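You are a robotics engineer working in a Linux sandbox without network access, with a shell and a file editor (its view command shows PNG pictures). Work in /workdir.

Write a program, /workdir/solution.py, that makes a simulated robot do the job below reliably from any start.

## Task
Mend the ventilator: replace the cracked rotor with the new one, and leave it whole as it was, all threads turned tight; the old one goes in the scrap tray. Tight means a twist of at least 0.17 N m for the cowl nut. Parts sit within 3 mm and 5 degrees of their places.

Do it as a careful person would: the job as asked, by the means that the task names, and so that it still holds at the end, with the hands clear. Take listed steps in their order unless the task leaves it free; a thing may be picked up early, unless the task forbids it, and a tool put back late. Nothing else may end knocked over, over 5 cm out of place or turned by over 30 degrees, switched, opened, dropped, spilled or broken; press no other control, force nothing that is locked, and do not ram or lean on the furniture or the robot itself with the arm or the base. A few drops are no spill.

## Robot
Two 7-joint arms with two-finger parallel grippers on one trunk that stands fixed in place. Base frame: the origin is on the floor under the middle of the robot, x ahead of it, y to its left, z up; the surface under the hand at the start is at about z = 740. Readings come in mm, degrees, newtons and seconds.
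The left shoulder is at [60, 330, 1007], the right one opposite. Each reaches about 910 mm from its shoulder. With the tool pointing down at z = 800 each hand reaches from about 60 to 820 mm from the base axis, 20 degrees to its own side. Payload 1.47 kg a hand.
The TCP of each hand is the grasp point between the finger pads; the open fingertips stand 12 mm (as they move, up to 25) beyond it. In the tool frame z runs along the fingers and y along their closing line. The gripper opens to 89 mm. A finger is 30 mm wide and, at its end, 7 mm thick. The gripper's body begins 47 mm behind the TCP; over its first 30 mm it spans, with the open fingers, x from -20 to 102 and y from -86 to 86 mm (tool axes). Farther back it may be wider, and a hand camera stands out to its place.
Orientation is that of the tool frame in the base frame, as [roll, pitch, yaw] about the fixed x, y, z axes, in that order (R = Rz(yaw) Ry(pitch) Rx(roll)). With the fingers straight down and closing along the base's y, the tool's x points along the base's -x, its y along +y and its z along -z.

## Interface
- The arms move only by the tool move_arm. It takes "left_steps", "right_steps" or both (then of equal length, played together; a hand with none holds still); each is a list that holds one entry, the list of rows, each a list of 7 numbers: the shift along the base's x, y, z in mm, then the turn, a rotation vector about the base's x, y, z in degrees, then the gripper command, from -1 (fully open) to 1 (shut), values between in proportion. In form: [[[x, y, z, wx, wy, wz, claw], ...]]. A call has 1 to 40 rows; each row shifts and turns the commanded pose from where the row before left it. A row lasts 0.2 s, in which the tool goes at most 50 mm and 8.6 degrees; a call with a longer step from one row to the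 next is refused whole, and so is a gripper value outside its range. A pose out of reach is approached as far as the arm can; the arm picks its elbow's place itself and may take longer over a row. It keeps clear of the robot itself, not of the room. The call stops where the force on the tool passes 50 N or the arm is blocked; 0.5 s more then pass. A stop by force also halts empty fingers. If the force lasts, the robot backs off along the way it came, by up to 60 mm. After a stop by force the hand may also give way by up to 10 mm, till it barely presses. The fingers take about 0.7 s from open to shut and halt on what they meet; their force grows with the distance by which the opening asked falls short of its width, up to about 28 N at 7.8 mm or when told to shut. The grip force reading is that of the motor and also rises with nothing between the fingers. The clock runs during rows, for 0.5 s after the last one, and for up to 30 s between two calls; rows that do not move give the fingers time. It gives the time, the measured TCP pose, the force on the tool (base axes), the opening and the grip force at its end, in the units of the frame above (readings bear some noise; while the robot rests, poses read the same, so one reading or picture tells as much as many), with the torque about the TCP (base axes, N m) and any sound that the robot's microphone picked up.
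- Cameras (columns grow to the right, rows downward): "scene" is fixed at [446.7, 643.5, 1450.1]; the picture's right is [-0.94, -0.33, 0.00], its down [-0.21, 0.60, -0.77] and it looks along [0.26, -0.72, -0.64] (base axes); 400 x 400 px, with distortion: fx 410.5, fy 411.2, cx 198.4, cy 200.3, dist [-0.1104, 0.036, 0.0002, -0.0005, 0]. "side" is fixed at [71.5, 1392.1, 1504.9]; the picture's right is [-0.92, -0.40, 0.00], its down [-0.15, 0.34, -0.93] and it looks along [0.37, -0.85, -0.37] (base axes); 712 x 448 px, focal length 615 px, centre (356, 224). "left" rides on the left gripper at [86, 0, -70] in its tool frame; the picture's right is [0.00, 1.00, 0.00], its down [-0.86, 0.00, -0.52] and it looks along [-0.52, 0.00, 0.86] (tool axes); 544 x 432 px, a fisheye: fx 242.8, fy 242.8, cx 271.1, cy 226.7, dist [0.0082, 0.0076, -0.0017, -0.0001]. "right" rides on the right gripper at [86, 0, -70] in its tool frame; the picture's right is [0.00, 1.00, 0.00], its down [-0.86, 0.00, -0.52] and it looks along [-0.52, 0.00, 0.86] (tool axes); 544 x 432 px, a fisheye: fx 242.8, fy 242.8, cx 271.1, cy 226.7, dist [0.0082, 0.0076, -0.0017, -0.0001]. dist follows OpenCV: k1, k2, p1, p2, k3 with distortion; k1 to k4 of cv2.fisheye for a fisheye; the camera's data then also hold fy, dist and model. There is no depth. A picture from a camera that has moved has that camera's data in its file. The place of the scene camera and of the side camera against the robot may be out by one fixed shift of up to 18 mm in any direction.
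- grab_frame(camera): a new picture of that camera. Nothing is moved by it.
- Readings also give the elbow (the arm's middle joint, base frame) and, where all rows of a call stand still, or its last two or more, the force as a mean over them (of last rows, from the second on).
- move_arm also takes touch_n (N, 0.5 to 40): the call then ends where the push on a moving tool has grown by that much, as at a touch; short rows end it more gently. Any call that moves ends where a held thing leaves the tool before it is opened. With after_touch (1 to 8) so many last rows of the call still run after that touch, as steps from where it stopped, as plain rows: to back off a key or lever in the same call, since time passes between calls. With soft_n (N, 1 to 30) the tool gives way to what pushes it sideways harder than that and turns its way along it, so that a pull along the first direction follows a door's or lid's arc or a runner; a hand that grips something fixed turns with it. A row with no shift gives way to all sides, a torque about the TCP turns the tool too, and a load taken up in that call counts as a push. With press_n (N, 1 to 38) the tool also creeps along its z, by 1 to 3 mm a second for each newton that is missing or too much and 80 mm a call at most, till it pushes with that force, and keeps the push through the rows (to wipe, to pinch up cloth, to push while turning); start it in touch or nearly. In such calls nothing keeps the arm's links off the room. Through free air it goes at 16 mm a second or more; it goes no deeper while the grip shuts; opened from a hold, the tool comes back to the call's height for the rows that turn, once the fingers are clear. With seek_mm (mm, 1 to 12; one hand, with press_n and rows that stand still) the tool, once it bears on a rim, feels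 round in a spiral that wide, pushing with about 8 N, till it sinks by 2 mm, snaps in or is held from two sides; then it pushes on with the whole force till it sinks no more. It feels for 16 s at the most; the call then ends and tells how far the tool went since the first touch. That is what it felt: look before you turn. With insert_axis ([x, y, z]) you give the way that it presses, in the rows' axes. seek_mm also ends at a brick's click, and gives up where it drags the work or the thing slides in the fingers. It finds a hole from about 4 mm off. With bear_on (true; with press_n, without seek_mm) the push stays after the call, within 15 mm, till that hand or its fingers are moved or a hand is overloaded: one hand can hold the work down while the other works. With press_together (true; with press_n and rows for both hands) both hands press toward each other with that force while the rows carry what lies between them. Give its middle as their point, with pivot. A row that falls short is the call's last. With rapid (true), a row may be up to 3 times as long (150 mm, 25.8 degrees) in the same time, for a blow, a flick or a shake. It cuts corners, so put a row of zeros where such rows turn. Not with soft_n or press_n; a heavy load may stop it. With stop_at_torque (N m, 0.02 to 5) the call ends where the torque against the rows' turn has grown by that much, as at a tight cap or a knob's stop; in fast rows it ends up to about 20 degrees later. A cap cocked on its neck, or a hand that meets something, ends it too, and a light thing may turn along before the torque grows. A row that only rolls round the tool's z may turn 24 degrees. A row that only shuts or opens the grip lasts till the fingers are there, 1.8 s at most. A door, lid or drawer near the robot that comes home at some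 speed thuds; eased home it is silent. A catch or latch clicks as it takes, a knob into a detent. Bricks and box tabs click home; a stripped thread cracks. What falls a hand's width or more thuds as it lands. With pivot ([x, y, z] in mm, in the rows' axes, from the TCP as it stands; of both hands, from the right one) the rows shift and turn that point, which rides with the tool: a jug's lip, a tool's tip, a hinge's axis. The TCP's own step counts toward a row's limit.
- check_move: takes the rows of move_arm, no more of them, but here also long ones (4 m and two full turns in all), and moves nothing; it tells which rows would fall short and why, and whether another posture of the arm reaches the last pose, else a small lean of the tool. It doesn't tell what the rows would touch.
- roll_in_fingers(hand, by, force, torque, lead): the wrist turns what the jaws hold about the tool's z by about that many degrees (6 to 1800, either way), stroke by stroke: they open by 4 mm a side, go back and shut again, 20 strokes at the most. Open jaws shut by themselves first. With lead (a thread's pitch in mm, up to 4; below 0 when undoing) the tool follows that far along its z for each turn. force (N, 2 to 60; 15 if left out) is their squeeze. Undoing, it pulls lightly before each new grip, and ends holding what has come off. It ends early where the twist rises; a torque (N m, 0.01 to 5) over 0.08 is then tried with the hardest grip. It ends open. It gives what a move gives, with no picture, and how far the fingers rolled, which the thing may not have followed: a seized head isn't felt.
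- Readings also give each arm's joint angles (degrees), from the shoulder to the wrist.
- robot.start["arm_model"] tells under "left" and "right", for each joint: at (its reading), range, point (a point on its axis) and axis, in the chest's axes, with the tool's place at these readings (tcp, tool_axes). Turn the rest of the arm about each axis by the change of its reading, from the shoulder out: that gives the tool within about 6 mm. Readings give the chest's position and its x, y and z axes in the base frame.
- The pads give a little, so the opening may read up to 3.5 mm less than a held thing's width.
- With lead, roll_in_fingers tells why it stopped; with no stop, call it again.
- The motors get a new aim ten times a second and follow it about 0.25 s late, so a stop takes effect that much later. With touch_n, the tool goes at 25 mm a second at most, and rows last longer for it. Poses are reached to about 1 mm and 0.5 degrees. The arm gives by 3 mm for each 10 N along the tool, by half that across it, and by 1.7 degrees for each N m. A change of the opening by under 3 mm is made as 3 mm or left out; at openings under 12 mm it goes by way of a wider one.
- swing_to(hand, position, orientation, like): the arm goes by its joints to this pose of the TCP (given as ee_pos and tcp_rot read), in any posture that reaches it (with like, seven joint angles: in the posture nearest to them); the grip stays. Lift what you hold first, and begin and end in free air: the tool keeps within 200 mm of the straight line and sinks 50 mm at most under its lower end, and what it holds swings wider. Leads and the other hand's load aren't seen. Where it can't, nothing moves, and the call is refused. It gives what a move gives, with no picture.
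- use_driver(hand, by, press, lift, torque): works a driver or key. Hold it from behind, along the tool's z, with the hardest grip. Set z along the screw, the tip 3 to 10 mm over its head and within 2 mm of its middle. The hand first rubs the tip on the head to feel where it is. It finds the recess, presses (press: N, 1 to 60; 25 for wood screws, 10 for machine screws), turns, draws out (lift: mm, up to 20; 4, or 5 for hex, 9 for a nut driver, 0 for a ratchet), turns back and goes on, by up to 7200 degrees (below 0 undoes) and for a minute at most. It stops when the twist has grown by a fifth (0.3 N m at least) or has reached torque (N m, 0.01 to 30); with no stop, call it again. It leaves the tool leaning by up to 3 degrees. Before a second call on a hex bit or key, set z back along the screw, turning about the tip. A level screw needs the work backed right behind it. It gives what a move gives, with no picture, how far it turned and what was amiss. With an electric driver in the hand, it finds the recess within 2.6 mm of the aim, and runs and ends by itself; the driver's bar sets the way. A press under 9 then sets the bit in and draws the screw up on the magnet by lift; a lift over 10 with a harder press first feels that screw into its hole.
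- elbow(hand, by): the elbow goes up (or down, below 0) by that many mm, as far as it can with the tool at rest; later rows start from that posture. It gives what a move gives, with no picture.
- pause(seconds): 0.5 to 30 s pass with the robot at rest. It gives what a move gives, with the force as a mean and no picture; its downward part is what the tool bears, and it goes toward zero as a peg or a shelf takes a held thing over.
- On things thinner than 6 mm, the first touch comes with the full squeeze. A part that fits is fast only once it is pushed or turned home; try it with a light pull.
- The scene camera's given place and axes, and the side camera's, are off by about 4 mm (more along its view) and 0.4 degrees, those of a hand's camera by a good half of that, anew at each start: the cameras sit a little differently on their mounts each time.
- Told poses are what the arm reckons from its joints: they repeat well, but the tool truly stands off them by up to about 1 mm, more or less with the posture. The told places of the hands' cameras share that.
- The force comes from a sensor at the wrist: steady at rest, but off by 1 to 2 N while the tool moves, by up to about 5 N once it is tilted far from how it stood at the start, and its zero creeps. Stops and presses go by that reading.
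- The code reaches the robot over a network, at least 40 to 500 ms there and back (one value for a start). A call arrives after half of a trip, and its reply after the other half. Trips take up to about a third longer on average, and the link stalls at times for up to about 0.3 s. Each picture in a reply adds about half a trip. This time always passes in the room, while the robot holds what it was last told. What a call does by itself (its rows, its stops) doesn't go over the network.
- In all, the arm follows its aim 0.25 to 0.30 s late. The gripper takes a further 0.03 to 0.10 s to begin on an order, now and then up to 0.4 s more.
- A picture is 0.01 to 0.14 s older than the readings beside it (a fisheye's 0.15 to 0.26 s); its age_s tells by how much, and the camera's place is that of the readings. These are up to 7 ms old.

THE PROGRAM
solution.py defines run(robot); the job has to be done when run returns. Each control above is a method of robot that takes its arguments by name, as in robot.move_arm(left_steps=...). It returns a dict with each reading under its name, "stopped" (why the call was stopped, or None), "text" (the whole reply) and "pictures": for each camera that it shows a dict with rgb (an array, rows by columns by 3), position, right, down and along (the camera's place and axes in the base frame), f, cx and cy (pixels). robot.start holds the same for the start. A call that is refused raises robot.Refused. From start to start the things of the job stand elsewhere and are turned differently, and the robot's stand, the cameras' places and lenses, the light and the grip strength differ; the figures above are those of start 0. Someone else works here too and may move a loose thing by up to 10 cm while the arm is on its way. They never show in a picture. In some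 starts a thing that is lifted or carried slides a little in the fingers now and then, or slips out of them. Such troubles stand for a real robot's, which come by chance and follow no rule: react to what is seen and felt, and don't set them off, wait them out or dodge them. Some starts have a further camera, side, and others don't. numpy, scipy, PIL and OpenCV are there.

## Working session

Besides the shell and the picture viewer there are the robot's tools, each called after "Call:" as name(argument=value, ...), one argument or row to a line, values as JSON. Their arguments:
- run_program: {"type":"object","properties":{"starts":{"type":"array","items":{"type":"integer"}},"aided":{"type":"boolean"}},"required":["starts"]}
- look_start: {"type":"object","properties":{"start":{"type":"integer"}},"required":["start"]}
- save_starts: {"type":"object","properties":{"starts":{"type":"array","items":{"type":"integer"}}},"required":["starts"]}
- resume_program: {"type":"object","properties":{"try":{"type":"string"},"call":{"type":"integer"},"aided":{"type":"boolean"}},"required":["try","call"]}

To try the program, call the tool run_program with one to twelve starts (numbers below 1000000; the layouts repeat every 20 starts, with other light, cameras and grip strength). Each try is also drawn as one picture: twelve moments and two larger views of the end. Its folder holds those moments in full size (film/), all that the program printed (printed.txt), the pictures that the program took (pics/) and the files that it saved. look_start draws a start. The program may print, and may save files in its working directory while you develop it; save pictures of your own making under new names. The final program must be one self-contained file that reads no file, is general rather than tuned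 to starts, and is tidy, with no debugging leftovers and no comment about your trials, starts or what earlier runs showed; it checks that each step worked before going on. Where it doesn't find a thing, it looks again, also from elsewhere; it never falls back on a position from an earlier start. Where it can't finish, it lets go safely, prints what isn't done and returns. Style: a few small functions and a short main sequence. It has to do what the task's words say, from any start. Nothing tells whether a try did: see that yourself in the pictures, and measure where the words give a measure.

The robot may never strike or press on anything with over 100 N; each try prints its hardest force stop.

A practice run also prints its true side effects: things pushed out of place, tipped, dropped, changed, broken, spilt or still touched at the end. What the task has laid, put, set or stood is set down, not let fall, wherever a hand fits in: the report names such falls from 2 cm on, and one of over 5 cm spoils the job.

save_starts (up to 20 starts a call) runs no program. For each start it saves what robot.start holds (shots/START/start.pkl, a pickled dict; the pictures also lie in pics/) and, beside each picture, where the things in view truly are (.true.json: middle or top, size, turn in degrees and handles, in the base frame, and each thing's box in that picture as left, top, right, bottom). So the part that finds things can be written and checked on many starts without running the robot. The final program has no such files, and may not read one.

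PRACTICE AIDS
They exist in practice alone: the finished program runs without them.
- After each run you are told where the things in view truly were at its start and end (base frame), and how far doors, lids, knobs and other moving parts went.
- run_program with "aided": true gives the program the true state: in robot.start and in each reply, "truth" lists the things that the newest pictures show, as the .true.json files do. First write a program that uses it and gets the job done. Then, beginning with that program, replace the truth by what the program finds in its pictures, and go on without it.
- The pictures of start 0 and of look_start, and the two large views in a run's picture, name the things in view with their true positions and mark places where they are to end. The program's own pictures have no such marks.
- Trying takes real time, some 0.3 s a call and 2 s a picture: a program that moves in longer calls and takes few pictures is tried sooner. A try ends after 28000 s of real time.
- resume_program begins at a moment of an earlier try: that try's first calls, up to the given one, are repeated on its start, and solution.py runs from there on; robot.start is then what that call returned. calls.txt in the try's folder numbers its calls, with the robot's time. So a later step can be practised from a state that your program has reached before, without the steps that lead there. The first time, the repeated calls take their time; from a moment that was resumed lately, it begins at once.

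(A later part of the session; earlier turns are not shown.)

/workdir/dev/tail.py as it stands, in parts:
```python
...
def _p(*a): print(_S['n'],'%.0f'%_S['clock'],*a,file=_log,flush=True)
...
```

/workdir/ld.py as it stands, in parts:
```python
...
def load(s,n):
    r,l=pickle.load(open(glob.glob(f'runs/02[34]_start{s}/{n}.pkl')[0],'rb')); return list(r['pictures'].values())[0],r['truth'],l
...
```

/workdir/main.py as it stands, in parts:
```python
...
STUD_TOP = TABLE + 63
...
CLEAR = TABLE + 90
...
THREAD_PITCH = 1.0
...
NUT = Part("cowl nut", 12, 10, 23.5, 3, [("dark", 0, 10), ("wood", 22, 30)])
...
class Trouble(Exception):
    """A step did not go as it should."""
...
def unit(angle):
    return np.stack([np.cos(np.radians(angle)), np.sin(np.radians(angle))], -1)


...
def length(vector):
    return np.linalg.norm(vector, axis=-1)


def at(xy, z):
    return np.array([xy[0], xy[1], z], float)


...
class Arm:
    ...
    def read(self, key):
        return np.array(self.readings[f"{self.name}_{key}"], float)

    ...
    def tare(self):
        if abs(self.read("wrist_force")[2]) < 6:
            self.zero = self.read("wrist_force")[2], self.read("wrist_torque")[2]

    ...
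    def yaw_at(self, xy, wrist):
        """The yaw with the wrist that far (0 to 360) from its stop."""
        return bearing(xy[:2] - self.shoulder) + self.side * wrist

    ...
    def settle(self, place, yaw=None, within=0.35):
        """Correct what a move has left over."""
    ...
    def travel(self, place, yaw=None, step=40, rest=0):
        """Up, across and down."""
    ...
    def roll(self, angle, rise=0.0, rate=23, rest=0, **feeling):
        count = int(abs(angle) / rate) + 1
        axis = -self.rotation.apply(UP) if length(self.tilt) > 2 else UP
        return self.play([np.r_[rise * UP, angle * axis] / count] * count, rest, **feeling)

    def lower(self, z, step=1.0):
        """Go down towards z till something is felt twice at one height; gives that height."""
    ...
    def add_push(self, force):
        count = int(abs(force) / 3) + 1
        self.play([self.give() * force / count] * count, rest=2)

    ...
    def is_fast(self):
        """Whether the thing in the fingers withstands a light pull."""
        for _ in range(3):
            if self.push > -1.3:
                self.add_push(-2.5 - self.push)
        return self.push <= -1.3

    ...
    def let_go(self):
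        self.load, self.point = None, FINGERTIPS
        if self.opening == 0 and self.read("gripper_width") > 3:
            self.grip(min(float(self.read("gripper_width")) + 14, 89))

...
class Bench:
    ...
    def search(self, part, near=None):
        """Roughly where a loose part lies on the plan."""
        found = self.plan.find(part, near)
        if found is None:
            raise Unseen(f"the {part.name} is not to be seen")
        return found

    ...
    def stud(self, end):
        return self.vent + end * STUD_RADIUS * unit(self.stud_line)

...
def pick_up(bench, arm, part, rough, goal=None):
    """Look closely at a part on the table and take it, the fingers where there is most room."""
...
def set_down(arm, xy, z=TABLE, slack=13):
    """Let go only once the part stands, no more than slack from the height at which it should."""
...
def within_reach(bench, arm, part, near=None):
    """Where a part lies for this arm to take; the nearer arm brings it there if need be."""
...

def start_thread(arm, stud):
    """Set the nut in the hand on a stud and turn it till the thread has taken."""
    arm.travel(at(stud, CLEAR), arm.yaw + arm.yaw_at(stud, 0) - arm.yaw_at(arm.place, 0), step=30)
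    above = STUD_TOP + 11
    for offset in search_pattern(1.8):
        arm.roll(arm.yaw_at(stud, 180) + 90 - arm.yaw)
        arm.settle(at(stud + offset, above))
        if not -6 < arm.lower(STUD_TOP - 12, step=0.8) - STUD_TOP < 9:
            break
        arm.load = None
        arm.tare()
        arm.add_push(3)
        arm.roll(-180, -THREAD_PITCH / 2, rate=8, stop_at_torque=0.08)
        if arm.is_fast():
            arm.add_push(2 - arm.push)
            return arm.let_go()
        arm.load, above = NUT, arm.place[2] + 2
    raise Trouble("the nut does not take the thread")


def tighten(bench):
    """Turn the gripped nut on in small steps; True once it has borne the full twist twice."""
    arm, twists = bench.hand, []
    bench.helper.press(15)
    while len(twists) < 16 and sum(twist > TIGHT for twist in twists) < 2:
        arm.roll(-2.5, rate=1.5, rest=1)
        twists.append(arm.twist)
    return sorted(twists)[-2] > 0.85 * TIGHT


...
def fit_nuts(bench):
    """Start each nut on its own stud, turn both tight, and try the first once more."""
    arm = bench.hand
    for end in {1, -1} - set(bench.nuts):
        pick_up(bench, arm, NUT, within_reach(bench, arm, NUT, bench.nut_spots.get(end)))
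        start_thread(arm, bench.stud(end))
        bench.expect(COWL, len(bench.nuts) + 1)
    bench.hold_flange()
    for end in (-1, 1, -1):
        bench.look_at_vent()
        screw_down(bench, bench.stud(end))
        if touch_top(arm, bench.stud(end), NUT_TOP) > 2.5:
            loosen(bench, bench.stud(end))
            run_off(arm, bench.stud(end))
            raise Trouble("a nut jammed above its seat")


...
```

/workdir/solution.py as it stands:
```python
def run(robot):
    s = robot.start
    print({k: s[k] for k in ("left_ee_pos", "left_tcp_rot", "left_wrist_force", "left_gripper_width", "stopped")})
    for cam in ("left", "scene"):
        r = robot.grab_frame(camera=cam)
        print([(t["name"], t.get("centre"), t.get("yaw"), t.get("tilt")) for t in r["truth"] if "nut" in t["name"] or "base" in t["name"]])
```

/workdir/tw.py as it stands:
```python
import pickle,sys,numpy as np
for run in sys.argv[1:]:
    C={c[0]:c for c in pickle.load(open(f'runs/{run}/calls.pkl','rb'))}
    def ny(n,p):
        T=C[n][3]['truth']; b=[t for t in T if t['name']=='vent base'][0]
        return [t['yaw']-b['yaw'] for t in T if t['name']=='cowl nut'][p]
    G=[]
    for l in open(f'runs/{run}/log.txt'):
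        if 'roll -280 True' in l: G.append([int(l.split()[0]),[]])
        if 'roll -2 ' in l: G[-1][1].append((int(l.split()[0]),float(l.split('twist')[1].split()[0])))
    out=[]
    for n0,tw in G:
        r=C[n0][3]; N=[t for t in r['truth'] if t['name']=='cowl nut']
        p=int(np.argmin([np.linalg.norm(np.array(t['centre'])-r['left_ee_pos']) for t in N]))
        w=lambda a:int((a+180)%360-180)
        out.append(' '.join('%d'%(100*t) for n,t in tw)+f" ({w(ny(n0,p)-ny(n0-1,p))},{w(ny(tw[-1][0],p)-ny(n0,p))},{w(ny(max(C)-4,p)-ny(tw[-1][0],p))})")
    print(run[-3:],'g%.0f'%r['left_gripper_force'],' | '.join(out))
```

```bash
cd /workdir && cp main.py solution.py && cat > dev/first.py <<'E'
import pickle,glob,os,numpy as np,re
np.set_printoptions(suppress=True,precision=1,linewidth=250)
out=[]
for d in sorted(glob.glob('runs/0[345]*')):
    if not os.path.exists(d+'/log.txt') or not os.path.exists(d+'/calls.pkl'): continue
    L=open(d+'/log.txt').read().split('\n')
    C=None
    for i,l in enumerate(L[:-2]):
        if 'lower left' in l and 'roll -180' in L[i+1]:
            C=C or {c[0]:c for c in pickle.load(open(d+'/calls.pkl','rb'))}
            n=int(l.split()[0]); p=np.array(re.search(r'\[(.*)\]',l).group(1).split(),float)
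            m=n
            while 'touch_n' in C[m][2]: m-=1
            def rel(n):
                T=C[n][3].get('truth',[])
                N=[t for t in T if t['name']=='cowl nut']; B=[t for t in T if t['name']=='vent base']
                if not N or not B: return None
                t=min(N,key=lambda t:np.linalg.norm(np.array(t['centre'])-p)); b=B[0]
                a=np.radians(b['yaw']); S=[np.array(b['centre'][:2])+s*64*np.array([np.cos(a),np.sin(a)]) for s in (1,-1)]
                s=min(S,key=lambda s:np.linalg.norm(s-p[:2])); e=np.array(C[n][3]['left_ee_pos'])
                return np.array(t['centre'][:2])-s, np.array(t['centre'])-e, e[:2]-s, t['centre'][2], s
            a,b=rel(m),rel(n)
            if a and b: out.append((np.linalg.norm(a[0]),a,b,'True' in L[i+2],d[5:],n,p))
print(len(out))
for o in sorted(out,key=lambda o:-o[0])[:24]: print('%.1f'%o[0],'nut-stud',o[1][0],'nut-tcp',o[1][1],'tcp-stud',o[1][2],'after',o[2][0],o[2][3],o[3:6],'stud',o[1][4])
F=[o for o in out if o[3]]
for k in (0,1,2): 
    A=np.array([o[1][k] for o in F]); print(k,A.mean(0),A.std(0))
print([ (round(o[0],1),o[4],o[5]) for o in out if not o[3]])
E
python3 dev/first.py
```

```text
90
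11.5 nut-stud [-3.8 10.9] nut-tcp [  1.    2.  -15.4] tcp-stud [-4.8  8.9] after [-3.8  9.9] 806.0 (False, '036_start240', 491) stud [653.8 -22.9]
10.5 nut-stud [ 6.2 -8.5] nut-tcp [  0.8   1.9 -15.5] tcp-stud [  5.4 -10.4] after [ 6.2 -8.5] 812.0 (False, '036_start240', 526) stud [643.8  -7.5]
10.3 nut-stud [-3.2  9.8] nut-tcp [  0.9   1.6 -16. ] tcp-stud [-4.1  8.2] after [-3.2  9.8] 806.0 (False, '036_start240', 515) stud [651.2 -22.8]
9.1 nut-stud [-3.  -8.5] nut-tcp [  1.5   1.9 -16.3] tcp-stud [ -4.5 -10.4] after [-3.  -9.5] 806.0 (False, '036_start240', 479) stud [651.   -5.5]
8.3 nut-stud [ 2.5 -7.9] nut-tcp [  0.9   1.4 -16.1] tcp-stud [ 1.6 -9.3] after [ 4.5 -8.9] 806.0 (False, '036_start240', 505) stud [645.5  -8.1]
7.4 nut-stud [ 2.  -7.1] nut-tcp [  1.2   1.5 -15.5] tcp-stud [ 0.8 -8.6] after [ 2.  -7.1] 811.0 (False, '036_start240', 469) stud [649.   -6.9]
3.3 nut-stud [1.5 2.9] nut-tcp [  0.3   1.4 -20. ] tcp-stud [1.2 1.5] after [1.5 1.9] 810.0 (True, '049_start248', 385) stud [487.5 303.1]
3.0 nut-stud [-1.3 -2.7] nut-tcp [ -0.3   0.5 -18.8] tcp-stud [-1.  -3.2] after [-1.3 -2.7] 810.0 (True, '031_start183', 391) stud [507.3 251.7]
2.7 nut-stud [0.1 2.7] nut-tcp [  0.8   2.  -20.7] tcp-stud [-0.7  0.7] after [ 3.  -5.7] 811.0 (False, '036_start240', 456) stud [648.9 -16.7]
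2.7 nut-stud [ 1.  -2.5] nut-tcp [ -0.1  -0.6 -19.7] tcp-stud [ 1.1 -1.9] after [ 1.  -2.5] 810.0 (True, '049_start245', 382) stud [598.  307.5]
2.6 nut-stud [1.1 2.4] nut-tcp [  0.8   2.2 -20. ] tcp-stud [0.3 0.2] after [-0.   0.2] 810.0 (True, '036_start240', 563) stud [646.9  -7.4]
2.6 nut-stud [2.  1.5] nut-tcp [  0.1   0.2 -19.9] tcp-stud [1.9 1.3] after [2.  1.5] 811.0 (True, '031_start183', 366) stud [416.  340.5]
2.3 nut-stud [-2.  -1.1] nut-tcp [ -0.8  -0.5 -20.2] tcp-stud [-1.2 -0.6] after [ 0.  -0.6] 809.0 (True, '049_start250', 419) stud [671.  126.1]
2.3 nut-stud [-2.  -1.1] nut-tcp [  0.5   0.  -21.3] tcp-stud [-2.5 -1.1] after [ 0.  -0.6] 809.0 (True, '031_start189', 402) stud [674.  164.1]
2.3 nut-stud [2.  1.1] nut-tcp [  0.9   0.  -20. ] tcp-stud [1.1 1.1] after [2.  1.1] 810.0 (True, '049_start249', 379) stud [610.  277.9]
2.2 nut-stud [ 0.8 -2.1] nut-tcp [  0.7  -0.2 -20.4] tcp-stud [ 0.1 -1.9] after [-0.2 -0.1] 809.0 (True, '032_start196', 549) stud [494.2 213.1]
2.1 nut-stud [ 0.  -2.1] nut-tcp [ -0.3  -1.3 -19.4] tcp-stud [ 0.3 -0.8] after [1.  0.4] 809.0 (True, '031_start190', 405) stud [675.  123.1]
2.1 nut-stud [2.1 0.5] nut-tcp [  0.7   0.  -21.3] tcp-stud [1.4 0.5] after [-1. -0.] 809.0 (True, '031_start185', 362) stud [596.9 306.5]
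2.0 nut-stud [ 0.5 -2. ] nut-tcp [  0.4  -1.5 -17.8] tcp-stud [ 0.1 -0.5] after [-0.5 -1. ] 810.0 (True, '053_start52803', 389) stud [509.5 251. ]
2.0 nut-stud [1.1 1.7] nut-tcp [  1.3   0.2 -19.3] tcp-stud [-0.2  1.5] after [0.1 0.7] 809.0 (True, '031_start186', 405) stud [608.9  83.3]
2.0 nut-stud [2.  0.1] nut-tcp [  0.3   0.1 -20. ] tcp-stud [1.7 0. ] after [ 0.  -0.4] 809.0 (True, '031_start190', 380) stud [608.  232.9]
1.9 nut-stud [1.3 1.4] nut-tcp [  0.2   1.2 -20.3] tcp-stud [1.1 0.2] after [ 0.3 -0.6] 809.0 (True, '036_start241', 426) stud [577.7  99.6]
1.9 nut-stud [-0.6  1.8] nut-tcp [  0.1   0.7 -21. ] tcp-stud [-0.7  1.1] after [-0.6 -0.2] 809.0 (True, '049_start248', 406) stud [562.6 200.2]
1.8 nut-stud [-1.3 -1.3] nut-tcp [ -0.5  -0.4 -20.9] tcp-stud [-0.8 -0.9] after [0.6 0.4] 809.0 (True, '031_start191', 377) stud [484.3 174.3]
0 [ 0.1 -0. ] [0.9 1.1]
1 [  0.1   0.2 -19.8] [0.6 0.8 0.9]
2 [ 0.  -0.2] [1. 1.]
[(np.float64(2.7), '036_start240', 456), (np.float64(7.4), '036_start240', 469), (np.float64(9.1), '036_start240', 479), (np.float64(11.5), '036_start240', 491), (np.float64(8.3), '036_start240', 505), (np.float64(10.3), '036_start240', 515), (np.float64(10.5), '036_start240', 526)]
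```

```bash
cd /workdir && cat > dev/tare.py <<'E'
import pickle,glob,os,numpy as np,re
np.set_printoptions(suppress=True,precision=1,linewidth=250)
out=[]
for d in sorted(glob.glob('runs/0[345]*')):
    if not os.path.exists(d+'/log.txt') or not os.path.exists(d+'/calls.pkl'): continue
    L=open(d+'/log.txt').read().split('\n')
    C=None
    for i,l in enumerate(L[:-2]):
        if 'lower left' in l and 'roll -180' in L[i+1] and 'fast' in L[i+2]:
            C=C or {c[0]:c for c in pickle.load(open(d+'/calls.pkl','rb'))}
            n=int(l.split()[0]); m=n
            while 'touch_n' in C[m][2]: m-=1
            k=int(L[i+2].split()[0]); F=lambda n:C[n][3]['left_wrist_force'][2]
            out.append(('True' in L[i+2],F(n)-F(m),F(k)-F(m),F(k)-F(n),F(k+2)-F(m),k-int(L[i+1].split()[0])))
A=np.array(out,float)
for v in (1,0): print(v,(A[:,0]==v).sum()); print(np.percentile(A[A[:,0]==v][:,1:],[0,5,50,95,100],axis=0))
E
python3 dev/tare.py; grep -B8 "does not take" runs/027_start141/log.txt runs/027_start146/log.txt | cut -c1-330 | head -40
```

```text
1 83
[[-0.5 -3.9 -4.1 -0.6  1. ]
 [-0.2 -3.7 -4.  -0.3  1. ]
 [ 0.3 -2.9 -3.1  0.1  1. ]
 [ 0.8 -1.6 -2.1  0.4  1. ]
 [ 1.  -1.  -1.8  0.6  1. ]]
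0 7
[[ 0.6 -0.1 -0.9 -0.1  3. ]
 [ 0.6 -0.1 -0.9 -0.1  3. ]
 [ 0.8  0.  -0.7  0.1  3. ]
 [ 1.1  0.3 -0.6  1.7  3. ]
 [ 1.1  0.4 -0.6  2.2  3. ]]
runs/027_start141/log.txt-341 680   hold 30 [471.91 110.46 745.76] [-0.1 -0.1 12.3] [  11.   39.   39.  122. -136.   38. -138.]
runs/027_start141/log.txt-342 680   locate cowl [545.81 153.24] 0.87
runs/027_start141/log.txt-342 680   vent [545.81 153.24] 120.2 base [545, 153, 771] y-60; fly screen [544, 152, 768] y-60; cowl [545, 153, 795] y-60; rotor [544, 153, 777] y-10; nut [447, 280, 747] y-180; nut [536, 309, 747] y171; cracked rotor [696, -209, 755] y-59; scrap tray [695, -210, 757] y-90
runs/027_start141/log.txt-342 680   search cowl nut [537.5 307.5] 0.64
runs/027_start141/log.txt-344 683   locate cowl nut [536.42 309.38] 0.89
runs/027_start141/log.txt-348 691   take cowl nut [536.68 309.58 740.  ] [-0.26 -0.   27.6 ]
runs/027_start141/log.txt-351 698   roll 200 False yaw 306 push -0.5 twist -0.01 [578.49  97.77 825.2 ]
runs/027_start141/log.txt-354 705   lower left [578.07  97.91 797.9 ]
runs/027_start141/log.txt:354 705 TROUBLE the nut does not take the thread ['attempt:967', 'fit_nuts:879', 'start_thread:671'] base [548, 152, 772] y-61; fly screen [549, 151, 769] y-61; cowl [548, 152, 795] y-61; rotor [547, 152, 777] y-11; nut [447, 280, 747] y-180; nut [579, 96, 810] y-10; cracked rotor [696, -209, 755] y-59;
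--
runs/027_start146/log.txt-359 651   hold 28 [503.51  98.75 745.82] [-2.2 -2.4 13. ] [  11.   40.   37.  118. -136.   35. -139.]
runs/027_start146/log.txt-360 651   locate cowl [579.33 138.32] 0.91
runs/027_start146/log.txt-360 651   vent [579.33 138.32] 115.0 base [578, 138, 771] y-65; fly screen [577, 138, 768] y-65; cowl [579, 138, 795] y-65; rotor [578, 137, 777] y96; nut [445, 234, 747] y179; nut [524, 287, 747] y172; cracked rotor [510, -162, 755] y-65; scrap tray [510, -162, 757] y-167
runs/027_start146/log.txt-360 651   search cowl nut [525.  287.5] 0.72
runs/027_start146/log.txt-362 654   locate cowl nut [524.04 287.5 ] 0.98
runs/027_start146/log.txt-366 660   take cowl nut [523.49 287.11 740.  ] [-0.02 -0.   27.6 ]
runs/027_start146/log.txt-369 667   roll 200 False yaw 305 push -0.4 twist -0.01 [606.71  79.89 825.  ]
runs/027_start146/log.txt-376 677   lower left [606.57  80.16 798.6 ]
runs/027_start146/log.txt:376 677 TROUBLE the nut does not take the thread ['attempt:967', 'fit_nuts:879', 'start_thread:671'] base [579, 138, 771] y-64; fly screen [577, 138, 768] y-64; cowl [579, 138, 795] y-64; rotor [579, 137, 777] y97; nut [445, 234, 747] y179; nut [607, 80, 809] y-9; cracked rotor [510, -162, 755] y-65; sc
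```

```bash
cd /workdir && python3 - <<'E'
s=open('main.py').read()
a=s.index('def start_thread'); b=s.index('def tighten')
s=s[:a]+'''def start_thread(arm, stud):
    """Set the nut in the hand on a stud, give it half a turn and try it with a pull."""
    arm.travel(at(stud, CLEAR), arm.yaw + arm.yaw_at(stud, 0) - arm.yaw_at(arm.place, 0), step=30)
    arm.roll(arm.yaw_at(stud, 180) + 90 - arm.yaw)
    arm.settle(at(stud, STUD_TOP + 11))
    arm.tare()
    arm.lower(STUD_TOP - 12, step=0.8)
    arm.load = None
    arm.add_push(3)
    arm.roll(-180, -THREAD_PITCH / 2, rate=8, stop_at_torque=0.08)
    if not arm.is_fast():
        arm.load = NUT
        raise Trouble("the nut does not take the thread")
    arm.add_push(2 - arm.push)
    arm.let_go()


'''+s[b:]
open('main.py','w').write(s)
E
grep -n "search_pattern" main.py; cat main.py dev/tail.py > solution.py; python3 -c "import main"
```

```text
91:def search_pattern(spacing):
711:    for offset in search_pattern(1.5):
```

Call:
run_program(
  starts=[240,260,263,274,265,268,271,277,272,279,262,269],
  aided=true,
)

```text
start 240: the program ran to its end; ended at 1123 s after 645 calls; force stops 0; side effects: none; picture: runs/059_start240/film.png
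truly, at the start (base frame, mm): vent base middle [623.0, 43.0, 771.0], turned -109.0 degrees; fly screen middle [623.0, 43.0, 768.0], turned -109.0 degrees; vent cowl middle [623.0, 43.0, 795.0], turned -109.0 degrees; rotor middle [576.0, -215.0, 751.0], turned 24.0 degrees; cowl nut middle [644.0, 104.0, 803.0], turned -109.0 degrees; cowl nut middle [602.0, -18.0, 803.0], turned -109.0 degrees; scrap top [745.0, -210.0, 744.0], turned -90.0 degrees; scrap tray middle [745.0, -210.0, 757.0], turned -90.0 degrees
truly, at the end (base frame, mm): vent base middle [623.0, 44.0, 771.0], turned -109.0 degrees; fly screen middle [623.0, 44.0, 768.0], turned -109.0 degrees; vent cowl middle [622.0, 43.0, 795.0], turned -109.0 degrees; rotor middle [622.0, 44.0, 777.0], turned 3.0 degrees; cowl nut middle [644.0, 104.0, 803.0], turned -112.0 degrees; cowl nut middle [602.0, -17.0, 803.0], turned -124.0 degrees; cracked rotor middle [747.0, -209.0, 755.0], turned -68.0 degrees; scrap top [745.0, -210.0, 744.0], turned -90.0 degrees

start 260: the program ran to its end; ended at 1156 s after 648 calls; force stops 0; side effects: none; picture: runs/059_start260/film.png
truly, at the start (base frame, mm): vent base middle [623.0, 43.0, 771.0], turned -109.0 degrees; fly screen middle [623.0, 43.0, 768.0], turned -109.0 degrees; vent cowl middle [623.0, 43.0, 795.0], turned -109.0 degrees; rotor middle [576.0, -215.0, 751.0], turned 25.0 degrees; cowl nut middle [644.0, 104.0, 803.0], turned -109.0 degrees; cowl nut middle [602.0, -17.0, 803.0], turned -109.0 degrees; scrap top [745.0, -210.0, 744.0], turned -90.0 degrees; scrap tray middle [745.0, -210.0, 757.0], turned -90.0 degrees
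truly, at the end (base frame, mm): vent base middle [623.0, 43.0, 771.0], turned -109.0 degrees; fly screen middle [622.0, 43.0, 768.0], turned -109.0 degrees; vent cowl middle [623.0, 43.0, 795.0], turned -109.0 degrees; rotor middle [621.0, 43.0, 777.0], turned 4.0 degrees; cowl nut middle [643.0, 104.0, 803.0], turned -104.0 degrees; cowl nut middle [602.0, -17.0, 803.0], turned -132.0 degrees; cracked rotor middle [747.0, -209.0, 755.0], turned -69.0 degrees; scrap top [745.0, -210.0, 744.0], turned -90.0 degrees

start 263: the program ran to its end; ended at 1051 s after 597 calls; force stops 0; side effects: none; picture: runs/059_start263/film.png
truly, at the start (base frame, mm): vent base middle [460.0, 295.0, 771.0], turned -84.0 degrees; fly screen middle [460.0, 295.0, 768.0], turned -84.0 degrees; vent cowl middle [460.0, 295.0, 795.0], turned -84.0 degrees; rotor middle [431.0, 62.0, 751.0], turned -22.0 degrees; cowl nut middle [454.0, 358.0, 803.0], turned -84.0 degrees; cowl nut middle [467.0, 231.0, 803.0], turned -84.0 degrees; scrap top [607.0, 13.0, 744.0], turned 32.0 degrees; scrap tray middle [607.0, 13.0, 757.0], turned 32.0 degrees; vent leaflet middle [846.0, 158.0, 873.0], turned -84.0 degrees
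truly, at the end (base frame, mm): vent base middle [460.0, 296.0, 771.0], turned -84.0 degrees; fly screen middle [460.0, 295.0, 768.0], turned -89.0 degrees; vent cowl middle [460.0, 295.0, 795.0], turned -85.0 degrees; rotor middle [459.0, 296.0, 777.0], turned -30.0 degrees; cowl nut middle [453.0, 359.0, 803.0], turned -111.0 degrees; cowl nut middle [466.0, 232.0, 803.0], turned -108.0 degrees; cracked rotor middle [608.0, 15.0, 755.0], turned -46.0 degrees; scrap top [607.0, 13.0, 744.0], turned 32.0 degrees

start 274: the program ran to its end; ended at 1169 s after 619 calls; force stops 0; side effects: none; picture: runs/059_start274/film.png
truly, at the start (base frame, mm): vent base middle [578.0, 146.0, 771.0], turned -30.0 degrees; fly screen middle [578.0, 146.0, 768.0], turned -30.0 degrees; vent cowl middle [578.0, 146.0, 795.0], turned -30.0 degrees; rotor middle [437.0, -138.0, 751.0], turned -127.0 degrees; cowl nut middle [523.0, 178.0, 803.0], turned -30.0 degrees; cowl nut middle [633.0, 113.0, 803.0], turned -30.0 degrees; scrap top [595.0, -260.0, 744.0], turned -90.0 degrees; scrap tray middle [595.0, -260.0, 757.0], turned -90.0 degrees
truly, at the end (base frame, mm): vent base middle [578.0, 145.0, 771.0], turned -31.0 degrees; fly screen middle [577.0, 147.0, 768.0], turned -31.0 degrees; vent cowl middle [577.0, 145.0, 795.0], turned -31.0 degrees; rotor middle [577.0, 146.0, 777.0], turned -71.0 degrees; cowl nut middle [523.0, 178.0, 803.0], turned -34.0 degrees; cowl nut middle [633.0, 113.0, 803.0], turned -62.0 degrees; cracked rotor middle [597.0, -261.0, 755.0], turned -56.0 degrees; scrap top [595.0, -260.0, 744.0], turned -90.0 degrees; scrap tray middle [595.0, -260.0, 757.0], turned -90.0 degrees

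start 265: the program ran to its end; ended at 1210 s after 617 calls; force stops 0; side effects: none; picture: runs/059_start265/film.png
truly, at the start (base frame, mm): vent base middle [622.0, 249.0, 771.0], turned -86.0 degrees; fly screen middle [622.0, 249.0, 768.0], turned -86.0 degrees; vent cowl middle [622.0, 249.0, 795.0], turned -86.0 degrees; rotor middle [402.0, 104.0, 751.0], turned 132.0 degrees; cowl nut middle [617.0, 313.0, 803.0], turned -86.0 degrees; cowl nut middle [626.0, 186.0, 803.0], turned -86.0 degrees; scrap top [595.0, -160.0, 744.0], turned -90.0 degrees; scrap tray middle [595.0, -160.0, 757.0], turned -90.0 degrees
truly, at the end (base frame, mm): vent base middle [622.0, 249.0, 771.0], turned -86.0 degrees; fly screen middle [623.0, 248.0, 768.0], turned -86.0 degrees; vent cowl middle [622.0, 249.0, 795.0], turned -86.0 degrees; rotor middle [623.0, 249.0, 777.0], turned 136.0 degrees; cowl nut middle [618.0, 313.0, 803.0], turned -100.0 degrees; cowl nut middle [627.0, 186.0, 803.0], turned -85.0 degrees; cracked rotor middle [595.0, -159.0, 755.0], turned -64.0 degrees; scrap top [595.0, -160.0, 744.0], turned -90.0 degrees

start 268: the program ran to its end; ended at 1079 s after 619 calls; force stops 0; side effects: none; picture: runs/059_start268/film.png
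truly, at the start (base frame, mm): vent base middle [523.0, 249.0, 771.0], turned -136.0 degrees; fly screen middle [523.0, 249.0, 768.0], turned -136.0 degrees; vent cowl middle [523.0, 249.0, 795.0], turned -136.0 degrees; rotor middle [469.0, -9.0, 751.0], turned 15.0 degrees; cowl nut middle [569.0, 294.0, 803.0], turned -136.0 degrees; cowl nut middle [477.0, 205.0, 803.0], turned -136.0 degrees; scrap top [595.0, -160.0, 744.0], turned -90.0 degrees; scrap tray middle [595.0, -160.0, 757.0], turned -90.0 degrees; vent leaflet middle [803.0, 293.0, 873.0], turned -90.0 degrees
truly, at the end (base frame, mm): vent base middle [524.0, 250.0, 771.0], turned -135.0 degrees; fly screen middle [525.0, 252.0, 768.0], turned -135.0 degrees; vent cowl middle [523.0, 250.0, 795.0], turned -136.0 degrees; rotor middle [523.0, 251.0, 777.0], turned -39.0 degrees; cowl nut middle [570.0, 295.0, 803.0], turned -140.0 degrees; cowl nut middle [478.0, 205.0, 803.0], turned -162.0 degrees; cracked rotor middle [597.0, -159.0, 755.0], turned -52.0 degrees; scrap top [595.0, -160.0, 744.0], turned -90.0 degrees

start 271: the program ran to its end; ended at 1231 s after 593 calls; force stops 0; side effects: none; picture: runs/059_start271/film.png
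truly, at the start (base frame, mm): vent base middle [442.0, 226.0, 771.0], turned -103.0 degrees; fly screen middle [442.0, 226.0, 768.0], turned -103.0 degrees; vent cowl middle [442.0, 226.0, 795.0], turned -103.0 degrees; rotor middle [614.0, 121.0, 751.0], turned -78.0 degrees; cowl nut middle [456.0, 289.0, 803.0], turned -103.0 degrees; cowl nut middle [428.0, 164.0, 803.0], turned -103.0 degrees; scrap top [595.0, -60.0, 744.0], turned -90.0 degrees; scrap tray middle [595.0, -60.0, 757.0], turned -90.0 degrees
truly, at the end (base frame, mm): vent base middle [441.0, 226.0, 771.0], turned -101.0 degrees; fly screen middle [441.0, 225.0, 768.0], turned -101.0 degrees; vent cowl middle [441.0, 226.0, 795.0], turned -101.0 degrees; rotor middle [442.0, 227.0, 777.0], turned -127.0 degrees; cowl nut middle [454.0, 289.0, 803.0], turned -120.0 degrees; cowl nut middle [428.0, 163.0, 803.0], turned -126.0 degrees; cracked rotor middle [595.0, -60.0, 755.0], turned -46.0 degrees; scrap top [596.0, -60.0, 744.0], turned -90.0 degrees

start 277: the program ran to its end; ended at 1239 s after 613 calls; force stops 0; side effects: none; picture: runs/059_start277/film.png
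truly, at the start (base frame, mm): vent base middle [581.0, 165.0, 771.0], turned -71.0 degrees; fly screen middle [581.0, 165.0, 768.0], turned -71.0 degrees; vent cowl middle [581.0, 165.0, 795.0], turned -71.0 degrees; rotor middle [544.0, -44.0, 751.0], turned -38.0 degrees; cowl nut middle [560.0, 226.0, 803.0], turned -71.0 degrees; cowl nut middle [603.0, 105.0, 803.0], turned -71.0 degrees; scrap top [546.0, -208.0, 744.0], turned -156.0 degrees; scrap tray middle [546.0, -208.0, 757.0], turned -156.0 degrees; vent leaflet middle [815.0, -39.0, 873.0], turned -92.0 degrees
truly, at the end (base frame, mm): vent base middle [582.0, 165.0, 771.0], turned -70.0 degrees; fly screen middle [583.0, 164.0, 768.0], turned -73.0 degrees; vent cowl middle [582.0, 165.0, 795.0], turned -70.0 degrees; rotor middle [581.0, 166.0, 777.0], turned -36.0 degrees; cowl nut middle [560.0, 225.0, 803.0], turned -165.0 degrees; cowl nut middle [604.0, 105.0, 803.0], turned -89.0 degrees; cracked rotor middle [551.0, -209.0, 755.0], turned -52.0 degrees; scrap top [546.0, -208.0, 744.0], turned -156.0 degrees; scrap tray middle [546.0, -208.0, 757.0], turned -156.0 degrees

start 272: the program ran to its end; ended at 1200 s after 664 calls; force stops 0; side effects: none; picture: runs/059_start272/film.png
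truly, at the start (base frame, mm): vent base middle [707.0, 34.0, 771.0], turned -78.0 degrees; fly screen middle [707.0, 34.0, 768.0], turned -78.0 degrees; vent cowl middle [707.0, 34.0, 795.0], turned -78.0 degrees; rotor middle [559.0, -185.0, 751.0], turned 135.0 degrees; cowl nut middle [693.0, 97.0, 803.0], turned -78.0 degrees; cowl nut middle [720.0, -28.0, 803.0], turned -78.0 degrees; scrap top [712.0, -179.0, 744.0], turned -94.0 degrees; scrap tray middle [712.0, -179.0, 757.0], turned -94.0 degrees
truly, at the end (base frame, mm): vent base middle [706.0, 34.0, 771.0], turned -78.0 degrees; fly screen middle [705.0, 33.0, 768.0], turned -78.0 degrees; vent cowl middle [706.0, 34.0, 795.0], turned -78.0 degrees; rotor middle [707.0, 34.0, 777.0], turned 148.0 degrees; cowl nut middle [692.0, 97.0, 803.0], turned -69.0 degrees; cowl nut middle [719.0, -28.0, 803.0], turned -94.0 degrees; cracked rotor middle [713.0, -179.0, 755.0], turned -68.0 degrees; scrap top [712.0, -179.0, 744.0], turned -94.0 degrees
318 press new on: the fingers missed new

start 279: the program ran to its end; ended at 1183 s after 669 calls; force stops 0; side effects: none; picture: runs/059_start279/film.png
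truly, at the start (base frame, mm): vent base middle [689.0, 155.0, 771.0], turned -125.0 degrees; fly screen middle [689.0, 155.0, 768.0], turned -125.0 degrees; vent cowl middle [689.0, 155.0, 795.0], turned -125.0 degrees; rotor middle [522.0, -58.0, 751.0], turned -105.0 degrees; cowl nut middle [726.0, 208.0, 803.0], turned -125.0 degrees; cowl nut middle [652.0, 103.0, 803.0], turned -125.0 degrees; scrap top [695.0, -260.0, 744.0], turned -90.0 degrees; scrap tray middle [695.0, -260.0, 757.0], turned -90.0 degrees
truly, at the end (base frame, mm): vent base middle [690.0, 156.0, 771.0], turned -126.0 degrees; fly screen middle [690.0, 155.0, 768.0], turned -126.0 degrees; vent cowl middle [690.0, 156.0, 795.0], turned -126.0 degrees; rotor middle [690.0, 157.0, 777.0], turned -140.0 degrees; cowl nut middle [727.0, 208.0, 803.0], turned -134.0 degrees; cowl nut middle [652.0, 104.0, 803.0], turned -133.0 degrees; cracked rotor middle [692.0, -256.0, 755.0], turned -57.0 degrees; scrap top [695.0, -260.0, 744.0], turned -90.0 degrees; scrap tray middle [695.0, -260.0, 757.0], turned -90.0 degrees
378 put the cowl on: the cowl slipped out of the fingers
390 put the cowl on: the fingers met something over the cowl

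start 262: the program ran to its end; ended at 1081 s after 611 calls; force stops 0; side effects: none; picture: runs/059_start262/film.png
truly, at the start (base frame, mm): vent base middle [542.0, 186.0, 771.0], turned -138.0 degrees; fly screen middle [542.0, 186.0, 768.0], turned -138.0 degrees; vent cowl middle [542.0, 186.0, 795.0], turned -138.0 degrees; rotor middle [566.0, -20.0, 751.0], turned -91.0 degrees; cowl nut middle [590.0, 229.0, 803.0], turned -138.0 degrees; cowl nut middle [495.0, 143.0, 803.0], turned -138.0 degrees; scrap top [645.0, -210.0, 744.0], turned -90.0 degrees; scrap tray middle [645.0, -210.0, 757.0], turned -90.0 degrees
truly, at the end (base frame, mm): vent base middle [542.0, 187.0, 771.0], turned -138.0 degrees; fly screen middle [543.0, 188.0, 768.0], turned -137.0 degrees; vent cowl middle [542.0, 187.0, 795.0], turned -138.0 degrees; rotor middle [543.0, 188.0, 777.0], turned -156.0 degrees; cowl nut middle [589.0, 230.0, 803.0], turned -135.0 degrees; cowl nut middle [494.0, 145.0, 803.0], turned -162.0 degrees; cracked rotor middle [646.0, -210.0, 755.0], turned -55.0 degrees; scrap top [645.0, -210.0, 744.0], turned -90.0 degrees; scrap tray middle [645.0, -210.0, 757.0], turned -90.0 degrees

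start 269: the program ran to its end; ended at 1328 s after 634 calls; force stops 0; side effects: none; picture: runs/059_start269/film.png
truly, at the start (base frame, mm): vent base middle [637.0, 221.0, 771.0], turned -108.0 degrees; fly screen middle [637.0, 221.0, 768.0], turned -108.0 degrees; vent cowl middle [637.0, 221.0, 795.0], turned -108.0 degrees; rotor middle [475.0, 7.0, 751.0], turned -118.0 degrees; cowl nut middle [657.0, 282.0, 803.0], turned -108.0 degrees; cowl nut middle [618.0, 160.0, 803.0], turned -108.0 degrees; scrap top [695.0, -110.0, 744.0], turned -90.0 degrees
truly, at the end (base frame, mm): vent base middle [637.0, 222.0, 771.0], turned -107.0 degrees; fly screen middle [637.0, 222.0, 768.0], turned -107.0 degrees; vent cowl middle [637.0, 221.0, 795.0], turned -108.0 degrees; rotor middle [638.0, 222.0, 777.0], turned -138.0 degrees; cowl nut middle [657.0, 283.0, 803.0], turned -100.0 degrees; cowl nut middle [618.0, 161.0, 803.0], turned -128.0 degrees; cracked rotor middle [687.0, -118.0, 755.0], turned -52.0 degrees; scrap top [695.0, -110.0, 744.0], turned -90.0 degrees
260 put old in the scrap tray: old slipped out of the fingers
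```

```bash
cd /workdir && cat > dev/inject_nut.py <<'E'

_st=start_thread; _tried=[]; _rng=np.random.default_rng()
def start_thread(arm, stud):
    if not any(length(stud-s)<50 for s in _tried):
        _tried.append(stud); off=_rng.uniform(2.5,5.5)*unit(_rng.uniform(0,360)); _p('INJECT',off); stud=stud+off
    return _st(arm, stud)
E
cat main.py dev/tail.py dev/inject_nut.py > solution.py; python3 tw.py $(ls runs | grep 059_); grep -h "  fast" runs/059_*/log.txt | awk '{printf "%s:%s ", $4,$5}'
```

```text
240 g28 20 23 28 18 28 (-27,-9,-3) | 18 17 18 16 12 10 14 16 24 23 26 28 (-36,-12,-1) | 28 38 (-1,-1,-1)
260 g28 -1 4 4 8 20 13 18 26 24 27 (-20,-18,-1) | 28 20 24 37 (-27,-8,0) | 16 15 9 21 12 27 22 31 (4,-4,-1)
262 g28 20 12 9 21 13 19 21 28 34 (-25,-11,0) | 24 32 36 (-30,-6,0) | 7 16 12 9 30 28 (2,-2,1)
263 g28 15 15 15 16 20 8 28 24 27 (-23,-11,-2) | 10 15 22 24 15 18 12 16 25 23 30 31 (-35,-11,-1) | 21 11 9 11 27 24 27 (2,-4,0)
265 g28 11 18 16 26 35 (-26,-10,-1) | 4 9 8 21 14 20 24 23 23 35 38 (-34,-18,0) | 25 31 32 (1,-3,1)
268 g28 2 7 15 16 26 20 21 30 (-22,-14,-7) | 7 0 5 20 17 22 30 31 (-15,-16,0) | 11 2 20 18 16 21 22 31 27 (4,-11,0)
269 g28 10 12 9 11 16 19 23 23 24 24 25 33 28 (-23,-20,-1) | 19 10 13 15 17 32 37 (-21,-14,-1) | 28 23 25 19 17 17 8 11 28 (0,-1,0)
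271 g28 3 8 14 28 28 (-25,-9,-2) | 20 20 22 19 16 9 25 22 28 31 (-19,-11,0) | 28 28 (1,-2,-1)
272 g28 17 17 23 21 28 30 (-26,-13,-2) | 10 15 21 15 21 22 21 18 14 22 26 21 31 (-22,-13,0) | 34 39 (-1,-2,0)
274 g28 21 30 22 37 (-49,-8,-1) | 19 21 22 16 13 9 21 26 28 (-37,-9,0) | 16 20 19 17 14 18 25 37 34 (0,-2,0)
277 g28 10 12 22 23 25 32 34 (-27,-15,0) | 22 11 20 18 30 35 (-17,-13,0) | 18 27 20 31 (0,-1,0)
279 g28 15 13 13 26 20 26 (-23,-12,3) | 13 16 20 28 31 (-39,-9,0) | 28 26 (3,-2,1)
True:-2.9 True:-3.1 True:-3.3 True:-3.0 True:-3.2 True:-2.2 True:-3.3 True:-3.0 True:-2.7 True:-2.2 True:-3.5 True:-3.2 True:-3.1 True:-3.1 True:-2.4 True:-3.0 True:-2.3 True:-3.2 True:-3.0 True:-3.8 True:-2.9 True:-3.1 True:-3.5 True:-2.2 True:-2.8 True:-3.6 True:-2.2 True:-2.9 True:-3.1 True:-2.9 True:-2.7 True:-2.5 True:-3.0 True:-2.8 True:-3.4 True:-2.6 
```

Call:
run_program(
  starts=[280,283,294,285,291,299],
  aided=true,
)

```text
start 280: the program ran to its end; ended at 1198 s after 690 calls; force stops 0; side effects: none; picture: runs/060_start280/film.png
truly, at the start (base frame, mm): vent base middle [623.0, 43.0, 771.0], turned -109.0 degrees; fly screen middle [623.0, 43.0, 768.0], turned -109.0 degrees; vent cowl middle [623.0, 43.0, 795.0], turned -109.0 degrees; rotor middle [576.0, -215.0, 751.0], turned 24.0 degrees; cowl nut middle [644.0, 104.0, 803.0], turned -109.0 degrees; cowl nut middle [602.0, -18.0, 803.0], turned -109.0 degrees; scrap top [745.0, -210.0, 744.0], turned -90.0 degrees; scrap tray middle [745.0, -210.0, 757.0], turned -90.0 degrees
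truly, at the end (base frame, mm): vent base middle [623.0, 43.0, 771.0], turned -109.0 degrees; fly screen middle [623.0, 43.0, 768.0], turned -109.0 degrees; vent cowl middle [623.0, 43.0, 795.0], turned -109.0 degrees; rotor middle [622.0, 43.0, 777.0], turned 2.0 degrees; cowl nut middle [602.0, -17.0, 803.0], turned 151.0 degrees; cowl nut middle [644.0, 104.0, 803.0], turned -113.0 degrees; cracked rotor middle [747.0, -210.0, 755.0], turned -68.0 degrees; scrap top [745.0, -210.0, 744.0], turned -90.0 degrees
410 screw the nuts on tight: the nut does not take the thread
467 screw the nuts on tight: the nut does not take the thread

start 283: the program ran to its end; ended at 1367 s after 662 calls; force stops 0; side effects: none; picture: runs/060_start283/film.png
truly, at the start (base frame, mm): vent base middle [460.0, 295.0, 771.0], turned -84.0 degrees; fly screen middle [460.0, 295.0, 768.0], turned -84.0 degrees; vent cowl middle [460.0, 295.0, 795.0], turned -84.0 degrees; rotor middle [431.0, 62.0, 751.0], turned -22.0 degrees; cowl nut middle [454.0, 358.0, 803.0], turned -84.0 degrees; cowl nut middle [467.0, 231.0, 803.0], turned -84.0 degrees; scrap top [607.0, 13.0, 744.0], turned 33.0 degrees; scrap tray middle [607.0, 13.0, 757.0], turned 33.0 degrees; vent leaflet middle [846.0, 158.0, 873.0], turned -84.0 degrees
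truly, at the end (base frame, mm): vent base middle [461.0, 294.0, 771.0], turned -83.0 degrees; fly screen middle [463.0, 294.0, 768.0], turned -81.0 degrees; vent cowl middle [461.0, 294.0, 795.0], turned -83.0 degrees; rotor middle [460.0, 295.0, 777.0], turned -30.0 degrees; cowl nut middle [453.0, 358.0, 803.0], turned -155.0 degrees; cowl nut middle [469.0, 231.0, 803.0], turned 162.0 degrees; cracked rotor middle [607.0, 14.0, 755.0], turned -46.0 degrees; scrap top [608.0, 13.0, 744.0], turned 32.0 degrees
373 screw the nuts on tight: the nut does not take the thread
429 screw the nuts on tight: the nut does not take the thread

start 294: the program ran to its end; ended at 1197 s after 641 calls; force stops 0; side effects: none; picture: runs/060_start294/film.png
truly, at the start (base frame, mm): vent base middle [578.0, 146.0, 771.0], turned -30.0 degrees; fly screen middle [578.0, 146.0, 768.0], turned -30.0 degrees; vent cowl middle [578.0, 146.0, 795.0], turned -30.0 degrees; rotor middle [437.0, -138.0, 751.0], turned -127.0 degrees; cowl nut middle [523.0, 178.0, 803.0], turned -30.0 degrees; cowl nut middle [633.0, 113.0, 803.0], turned -30.0 degrees; scrap top [595.0, -260.0, 744.0], turned -90.0 degrees; scrap tray middle [595.0, -260.0, 757.0], turned -90.0 degrees
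truly, at the end (base frame, mm): vent base middle [578.0, 146.0, 771.0], turned -30.0 degrees; fly screen middle [579.0, 146.0, 768.0], turned -37.0 degrees; vent cowl middle [578.0, 146.0, 795.0], turned -30.0 degrees; rotor middle [577.0, 147.0, 777.0], turned -68.0 degrees; cowl nut middle [523.0, 179.0, 803.0], turned -122.0 degrees; cowl nut middle [633.0, 114.0, 803.0], turned -106.0 degrees; cracked rotor middle [597.0, -260.0, 755.0], turned -59.0 degrees; scrap top [595.0, -260.0, 744.0], turned -90.0 degrees; scrap tray middle [595.0, -260.0, 757.0], turned -90.0 degrees
409 screw the nuts on tight: the nut does not take the thread

start 285: the program ran to its end; ended at 1187 s after 711 calls; force stops 0; side effects: none; picture: runs/060_start285/film.png
truly, at the start (base frame, mm): vent base middle [622.0, 249.0, 771.0], turned -86.0 degrees; fly screen middle [622.0, 249.0, 768.0], turned -86.0 degrees; vent cowl middle [622.0, 249.0, 795.0], turned -86.0 degrees; rotor middle [402.0, 104.0, 751.0], turned 132.0 degrees; cowl nut middle [617.0, 313.0, 803.0], turned -86.0 degrees; cowl nut middle [626.0, 186.0, 803.0], turned -86.0 degrees; scrap top [595.0, -160.0, 744.0], turned -90.0 degrees; scrap tray middle [595.0, -160.0, 757.0], turned -90.0 degrees; vent leaflet middle [845.0, 254.0, 873.0], turned -94.0 degrees
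truly, at the end (base frame, mm): vent base middle [622.0, 250.0, 771.0], turned -86.0 degrees; fly screen middle [622.0, 248.0, 768.0], turned -86.0 degrees; vent cowl middle [622.0, 249.0, 795.0], turned -86.0 degrees; rotor middle [622.0, 249.0, 777.0], turned 136.0 degrees; cowl nut middle [626.0, 186.0, 803.0], turned 172.0 degrees; cowl nut middle [617.0, 314.0, 803.0], turned -87.0 degrees; cracked rotor middle [600.0, -160.0, 755.0], turned -67.0 degrees; scrap top [595.0, -160.0, 744.0], turned -90.0 degrees
394 screw the nuts on tight: the nut does not take the thread
456 screw the nuts on tight: the nut does not take the thread

start 291: the program ran to its end; ended at 1232 s after 685 calls; force stops 0; side effects: none; picture: runs/060_start291/film.png
truly, at the start (base frame, mm): vent base middle [442.0, 226.0, 771.0], turned -103.0 degrees; fly screen middle [442.0, 226.0, 768.0], turned -103.0 degrees; vent cowl middle [442.0, 226.0, 795.0], turned -103.0 degrees; rotor middle [614.0, 121.0, 751.0], turned -78.0 degrees; cowl nut middle [456.0, 289.0, 803.0], turned -103.0 degrees; cowl nut middle [428.0, 164.0, 803.0], turned -103.0 degrees; scrap top [595.0, -60.0, 744.0], turned -90.0 degrees; scrap tray middle [595.0, -60.0, 757.0], turned -90.0 degrees
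truly, at the end (base frame, mm): vent base middle [441.0, 227.0, 771.0], turned -103.0 degrees; fly screen middle [441.0, 227.0, 768.0], turned -103.0 degrees; vent cowl middle [441.0, 227.0, 795.0], turned -104.0 degrees; rotor middle [442.0, 228.0, 777.0], turned -132.0 degrees; cowl nut middle [456.0, 290.0, 803.0], turned 175.0 degrees; cowl nut middle [427.0, 165.0, 803.0], turned 161.0 degrees; cracked rotor middle [595.0, -60.0, 755.0], turned -43.0 degrees; scrap top [595.0, -60.0, 744.0], turned -90.0 degrees
364 screw the nuts on tight: the nut does not take the thread
421 screw the nuts on tight: the nut does not take the thread

start 299: the program ran to its end; ended at 1290 s after 736 calls; force stops 0; side effects: none; picture: runs/060_start299/film.png
truly, at the start (base frame, mm): vent base middle [689.0, 155.0, 771.0], turned -125.0 degrees; fly screen middle [689.0, 155.0, 768.0], turned -125.0 degrees; vent cowl middle [689.0, 155.0, 795.0], turned -125.0 degrees; rotor middle [522.0, -59.0, 751.0], turned -105.0 degrees; cowl nut middle [726.0, 207.0, 803.0], turned -125.0 degrees; cowl nut middle [652.0, 103.0, 803.0], turned -125.0 degrees; scrap top [695.0, -260.0, 744.0], turned -90.0 degrees; scrap tray middle [695.0, -260.0, 757.0], turned -90.0 degrees; vent leaflet middle [944.0, 181.0, 873.0], turned -91.0 degrees
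truly, at the end (base frame, mm): vent base middle [689.0, 156.0, 771.0], turned -125.0 degrees; fly screen middle [690.0, 155.0, 768.0], turned -123.0 degrees; vent cowl middle [689.0, 156.0, 795.0], turned -125.0 degrees; rotor middle [690.0, 156.0, 777.0], turned -147.0 degrees; cowl nut middle [652.0, 103.0, 803.0], turned 117.0 degrees; cowl nut middle [726.0, 208.0, 803.0], turned -130.0 degrees; cracked rotor middle [696.0, -259.0, 755.0], turned -59.0 degrees; scrap top [695.0, -260.0, 744.0], turned -90.0 degrees; scrap tray middle [695.0, -260.0, 757.0], turned -90.0 degrees
278 put old in the scrap tray: the fingers missed old
425 screw the nuts on tight: the nut does not take the thread
484 screw the nuts on tight: the nut does not take the thread
```

```bash
cd /workdir && python3 - <<'E'
s=open('main.py').read()
def rep(a,b):
    global s
    assert s.count(a)==1,a
    s=s.replace(a,b)
rep('''    """Set the nut in the hand on a stud, give it half a turn and try it with a pull."""''',
    '''    """Set the nut in the hand on a stud and give it half a turn; True if it then bears a pull."""''')
rep('''        arm.load = NUT
        raise Trouble("the nut does not take the thread")
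    arm.add_push(2 - arm.push)
    arm.let_go()
''','''        arm.load = NUT
        return False
    arm.add_push(2 - arm.push)
    arm.let_go()
    return True
''')
rep('''        pick_up(bench, arm, NUT, within_reach(bench, arm, NUT, bench.nut_spots.get(end)))
        start_thread(arm, bench.stud(end))
''','''        spot, _ = pick_up(bench, arm, NUT, within_reach(bench, arm, NUT, bench.nut_spots.get(end)))
        if not start_thread(arm, bench.stud(end)):
            set_down(arm, spot)
            raise Trouble("the nut does not take the thread")
''')
open('main.py','w').write(s)
E
awk 'length>100' main.py; python3 -c "import main"; cat main.py dev/tail.py dev/inject_nut.py > solution.py; grep -h -A4 INJECT runs/060_start28[05]/log.txt | cut -c1-120
```

```text
399 656 INJECT [-1.18  5.11]
402 662   roll 140 False yaw 248 push 0.0 twist -0.01 [599.58 105.2  829.5 ]
405 668   lower left [598.59 106.17 802.7 ]
407 675   roll -180 False yaw 68 push 5.4 twist 0.00 [599.3  105.78 802.7 ]
410 679   fast False -0.1 [601.45 105.38 808.9 ]
--
452 742 INJECT [ 3.11 -0.35]
455 748   roll 140 False yaw 239 push -0.1 twist 0.02 [650.05 -17.15 829.9 ]
462 758   lower left [649.18 -16.99 802.9 ]
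464 764   roll -180 False yaw 59 push 3.8 twist 0.01 [649.13 -17.93 803.1 ]
467 768   fast False -0.1 [650.32 -18.24 808.2 ]
--
380 610 INJECT [3.42 0.85]
383 616   roll 140 False yaw 268 push 0.2 twist 0.00 [601.79 311.56 829.3 ]
389 624   lower left [601.54 312.56 802.6 ]
391 631   roll -180 False yaw 88 push 5.2 twist -0.01 [602.   311.19 802.8 ]
394 635   fast False -0.3 [603.95 311.88 808.4 ]
--
442 702 INJECT [-2.38 -3.44]
445 708   roll 139 False yaw 256 push -0.2 twist 0.00 [646.85 191.48 829.4 ]
451 717   lower left [646.39 190.59 802.5 ]
453 723   roll -180 False yaw 76 push 5.0 twist 0.00 [646.24 191.79 802.81]
456 727   fast False -0.2 [648.59 190.11 808.41]
```

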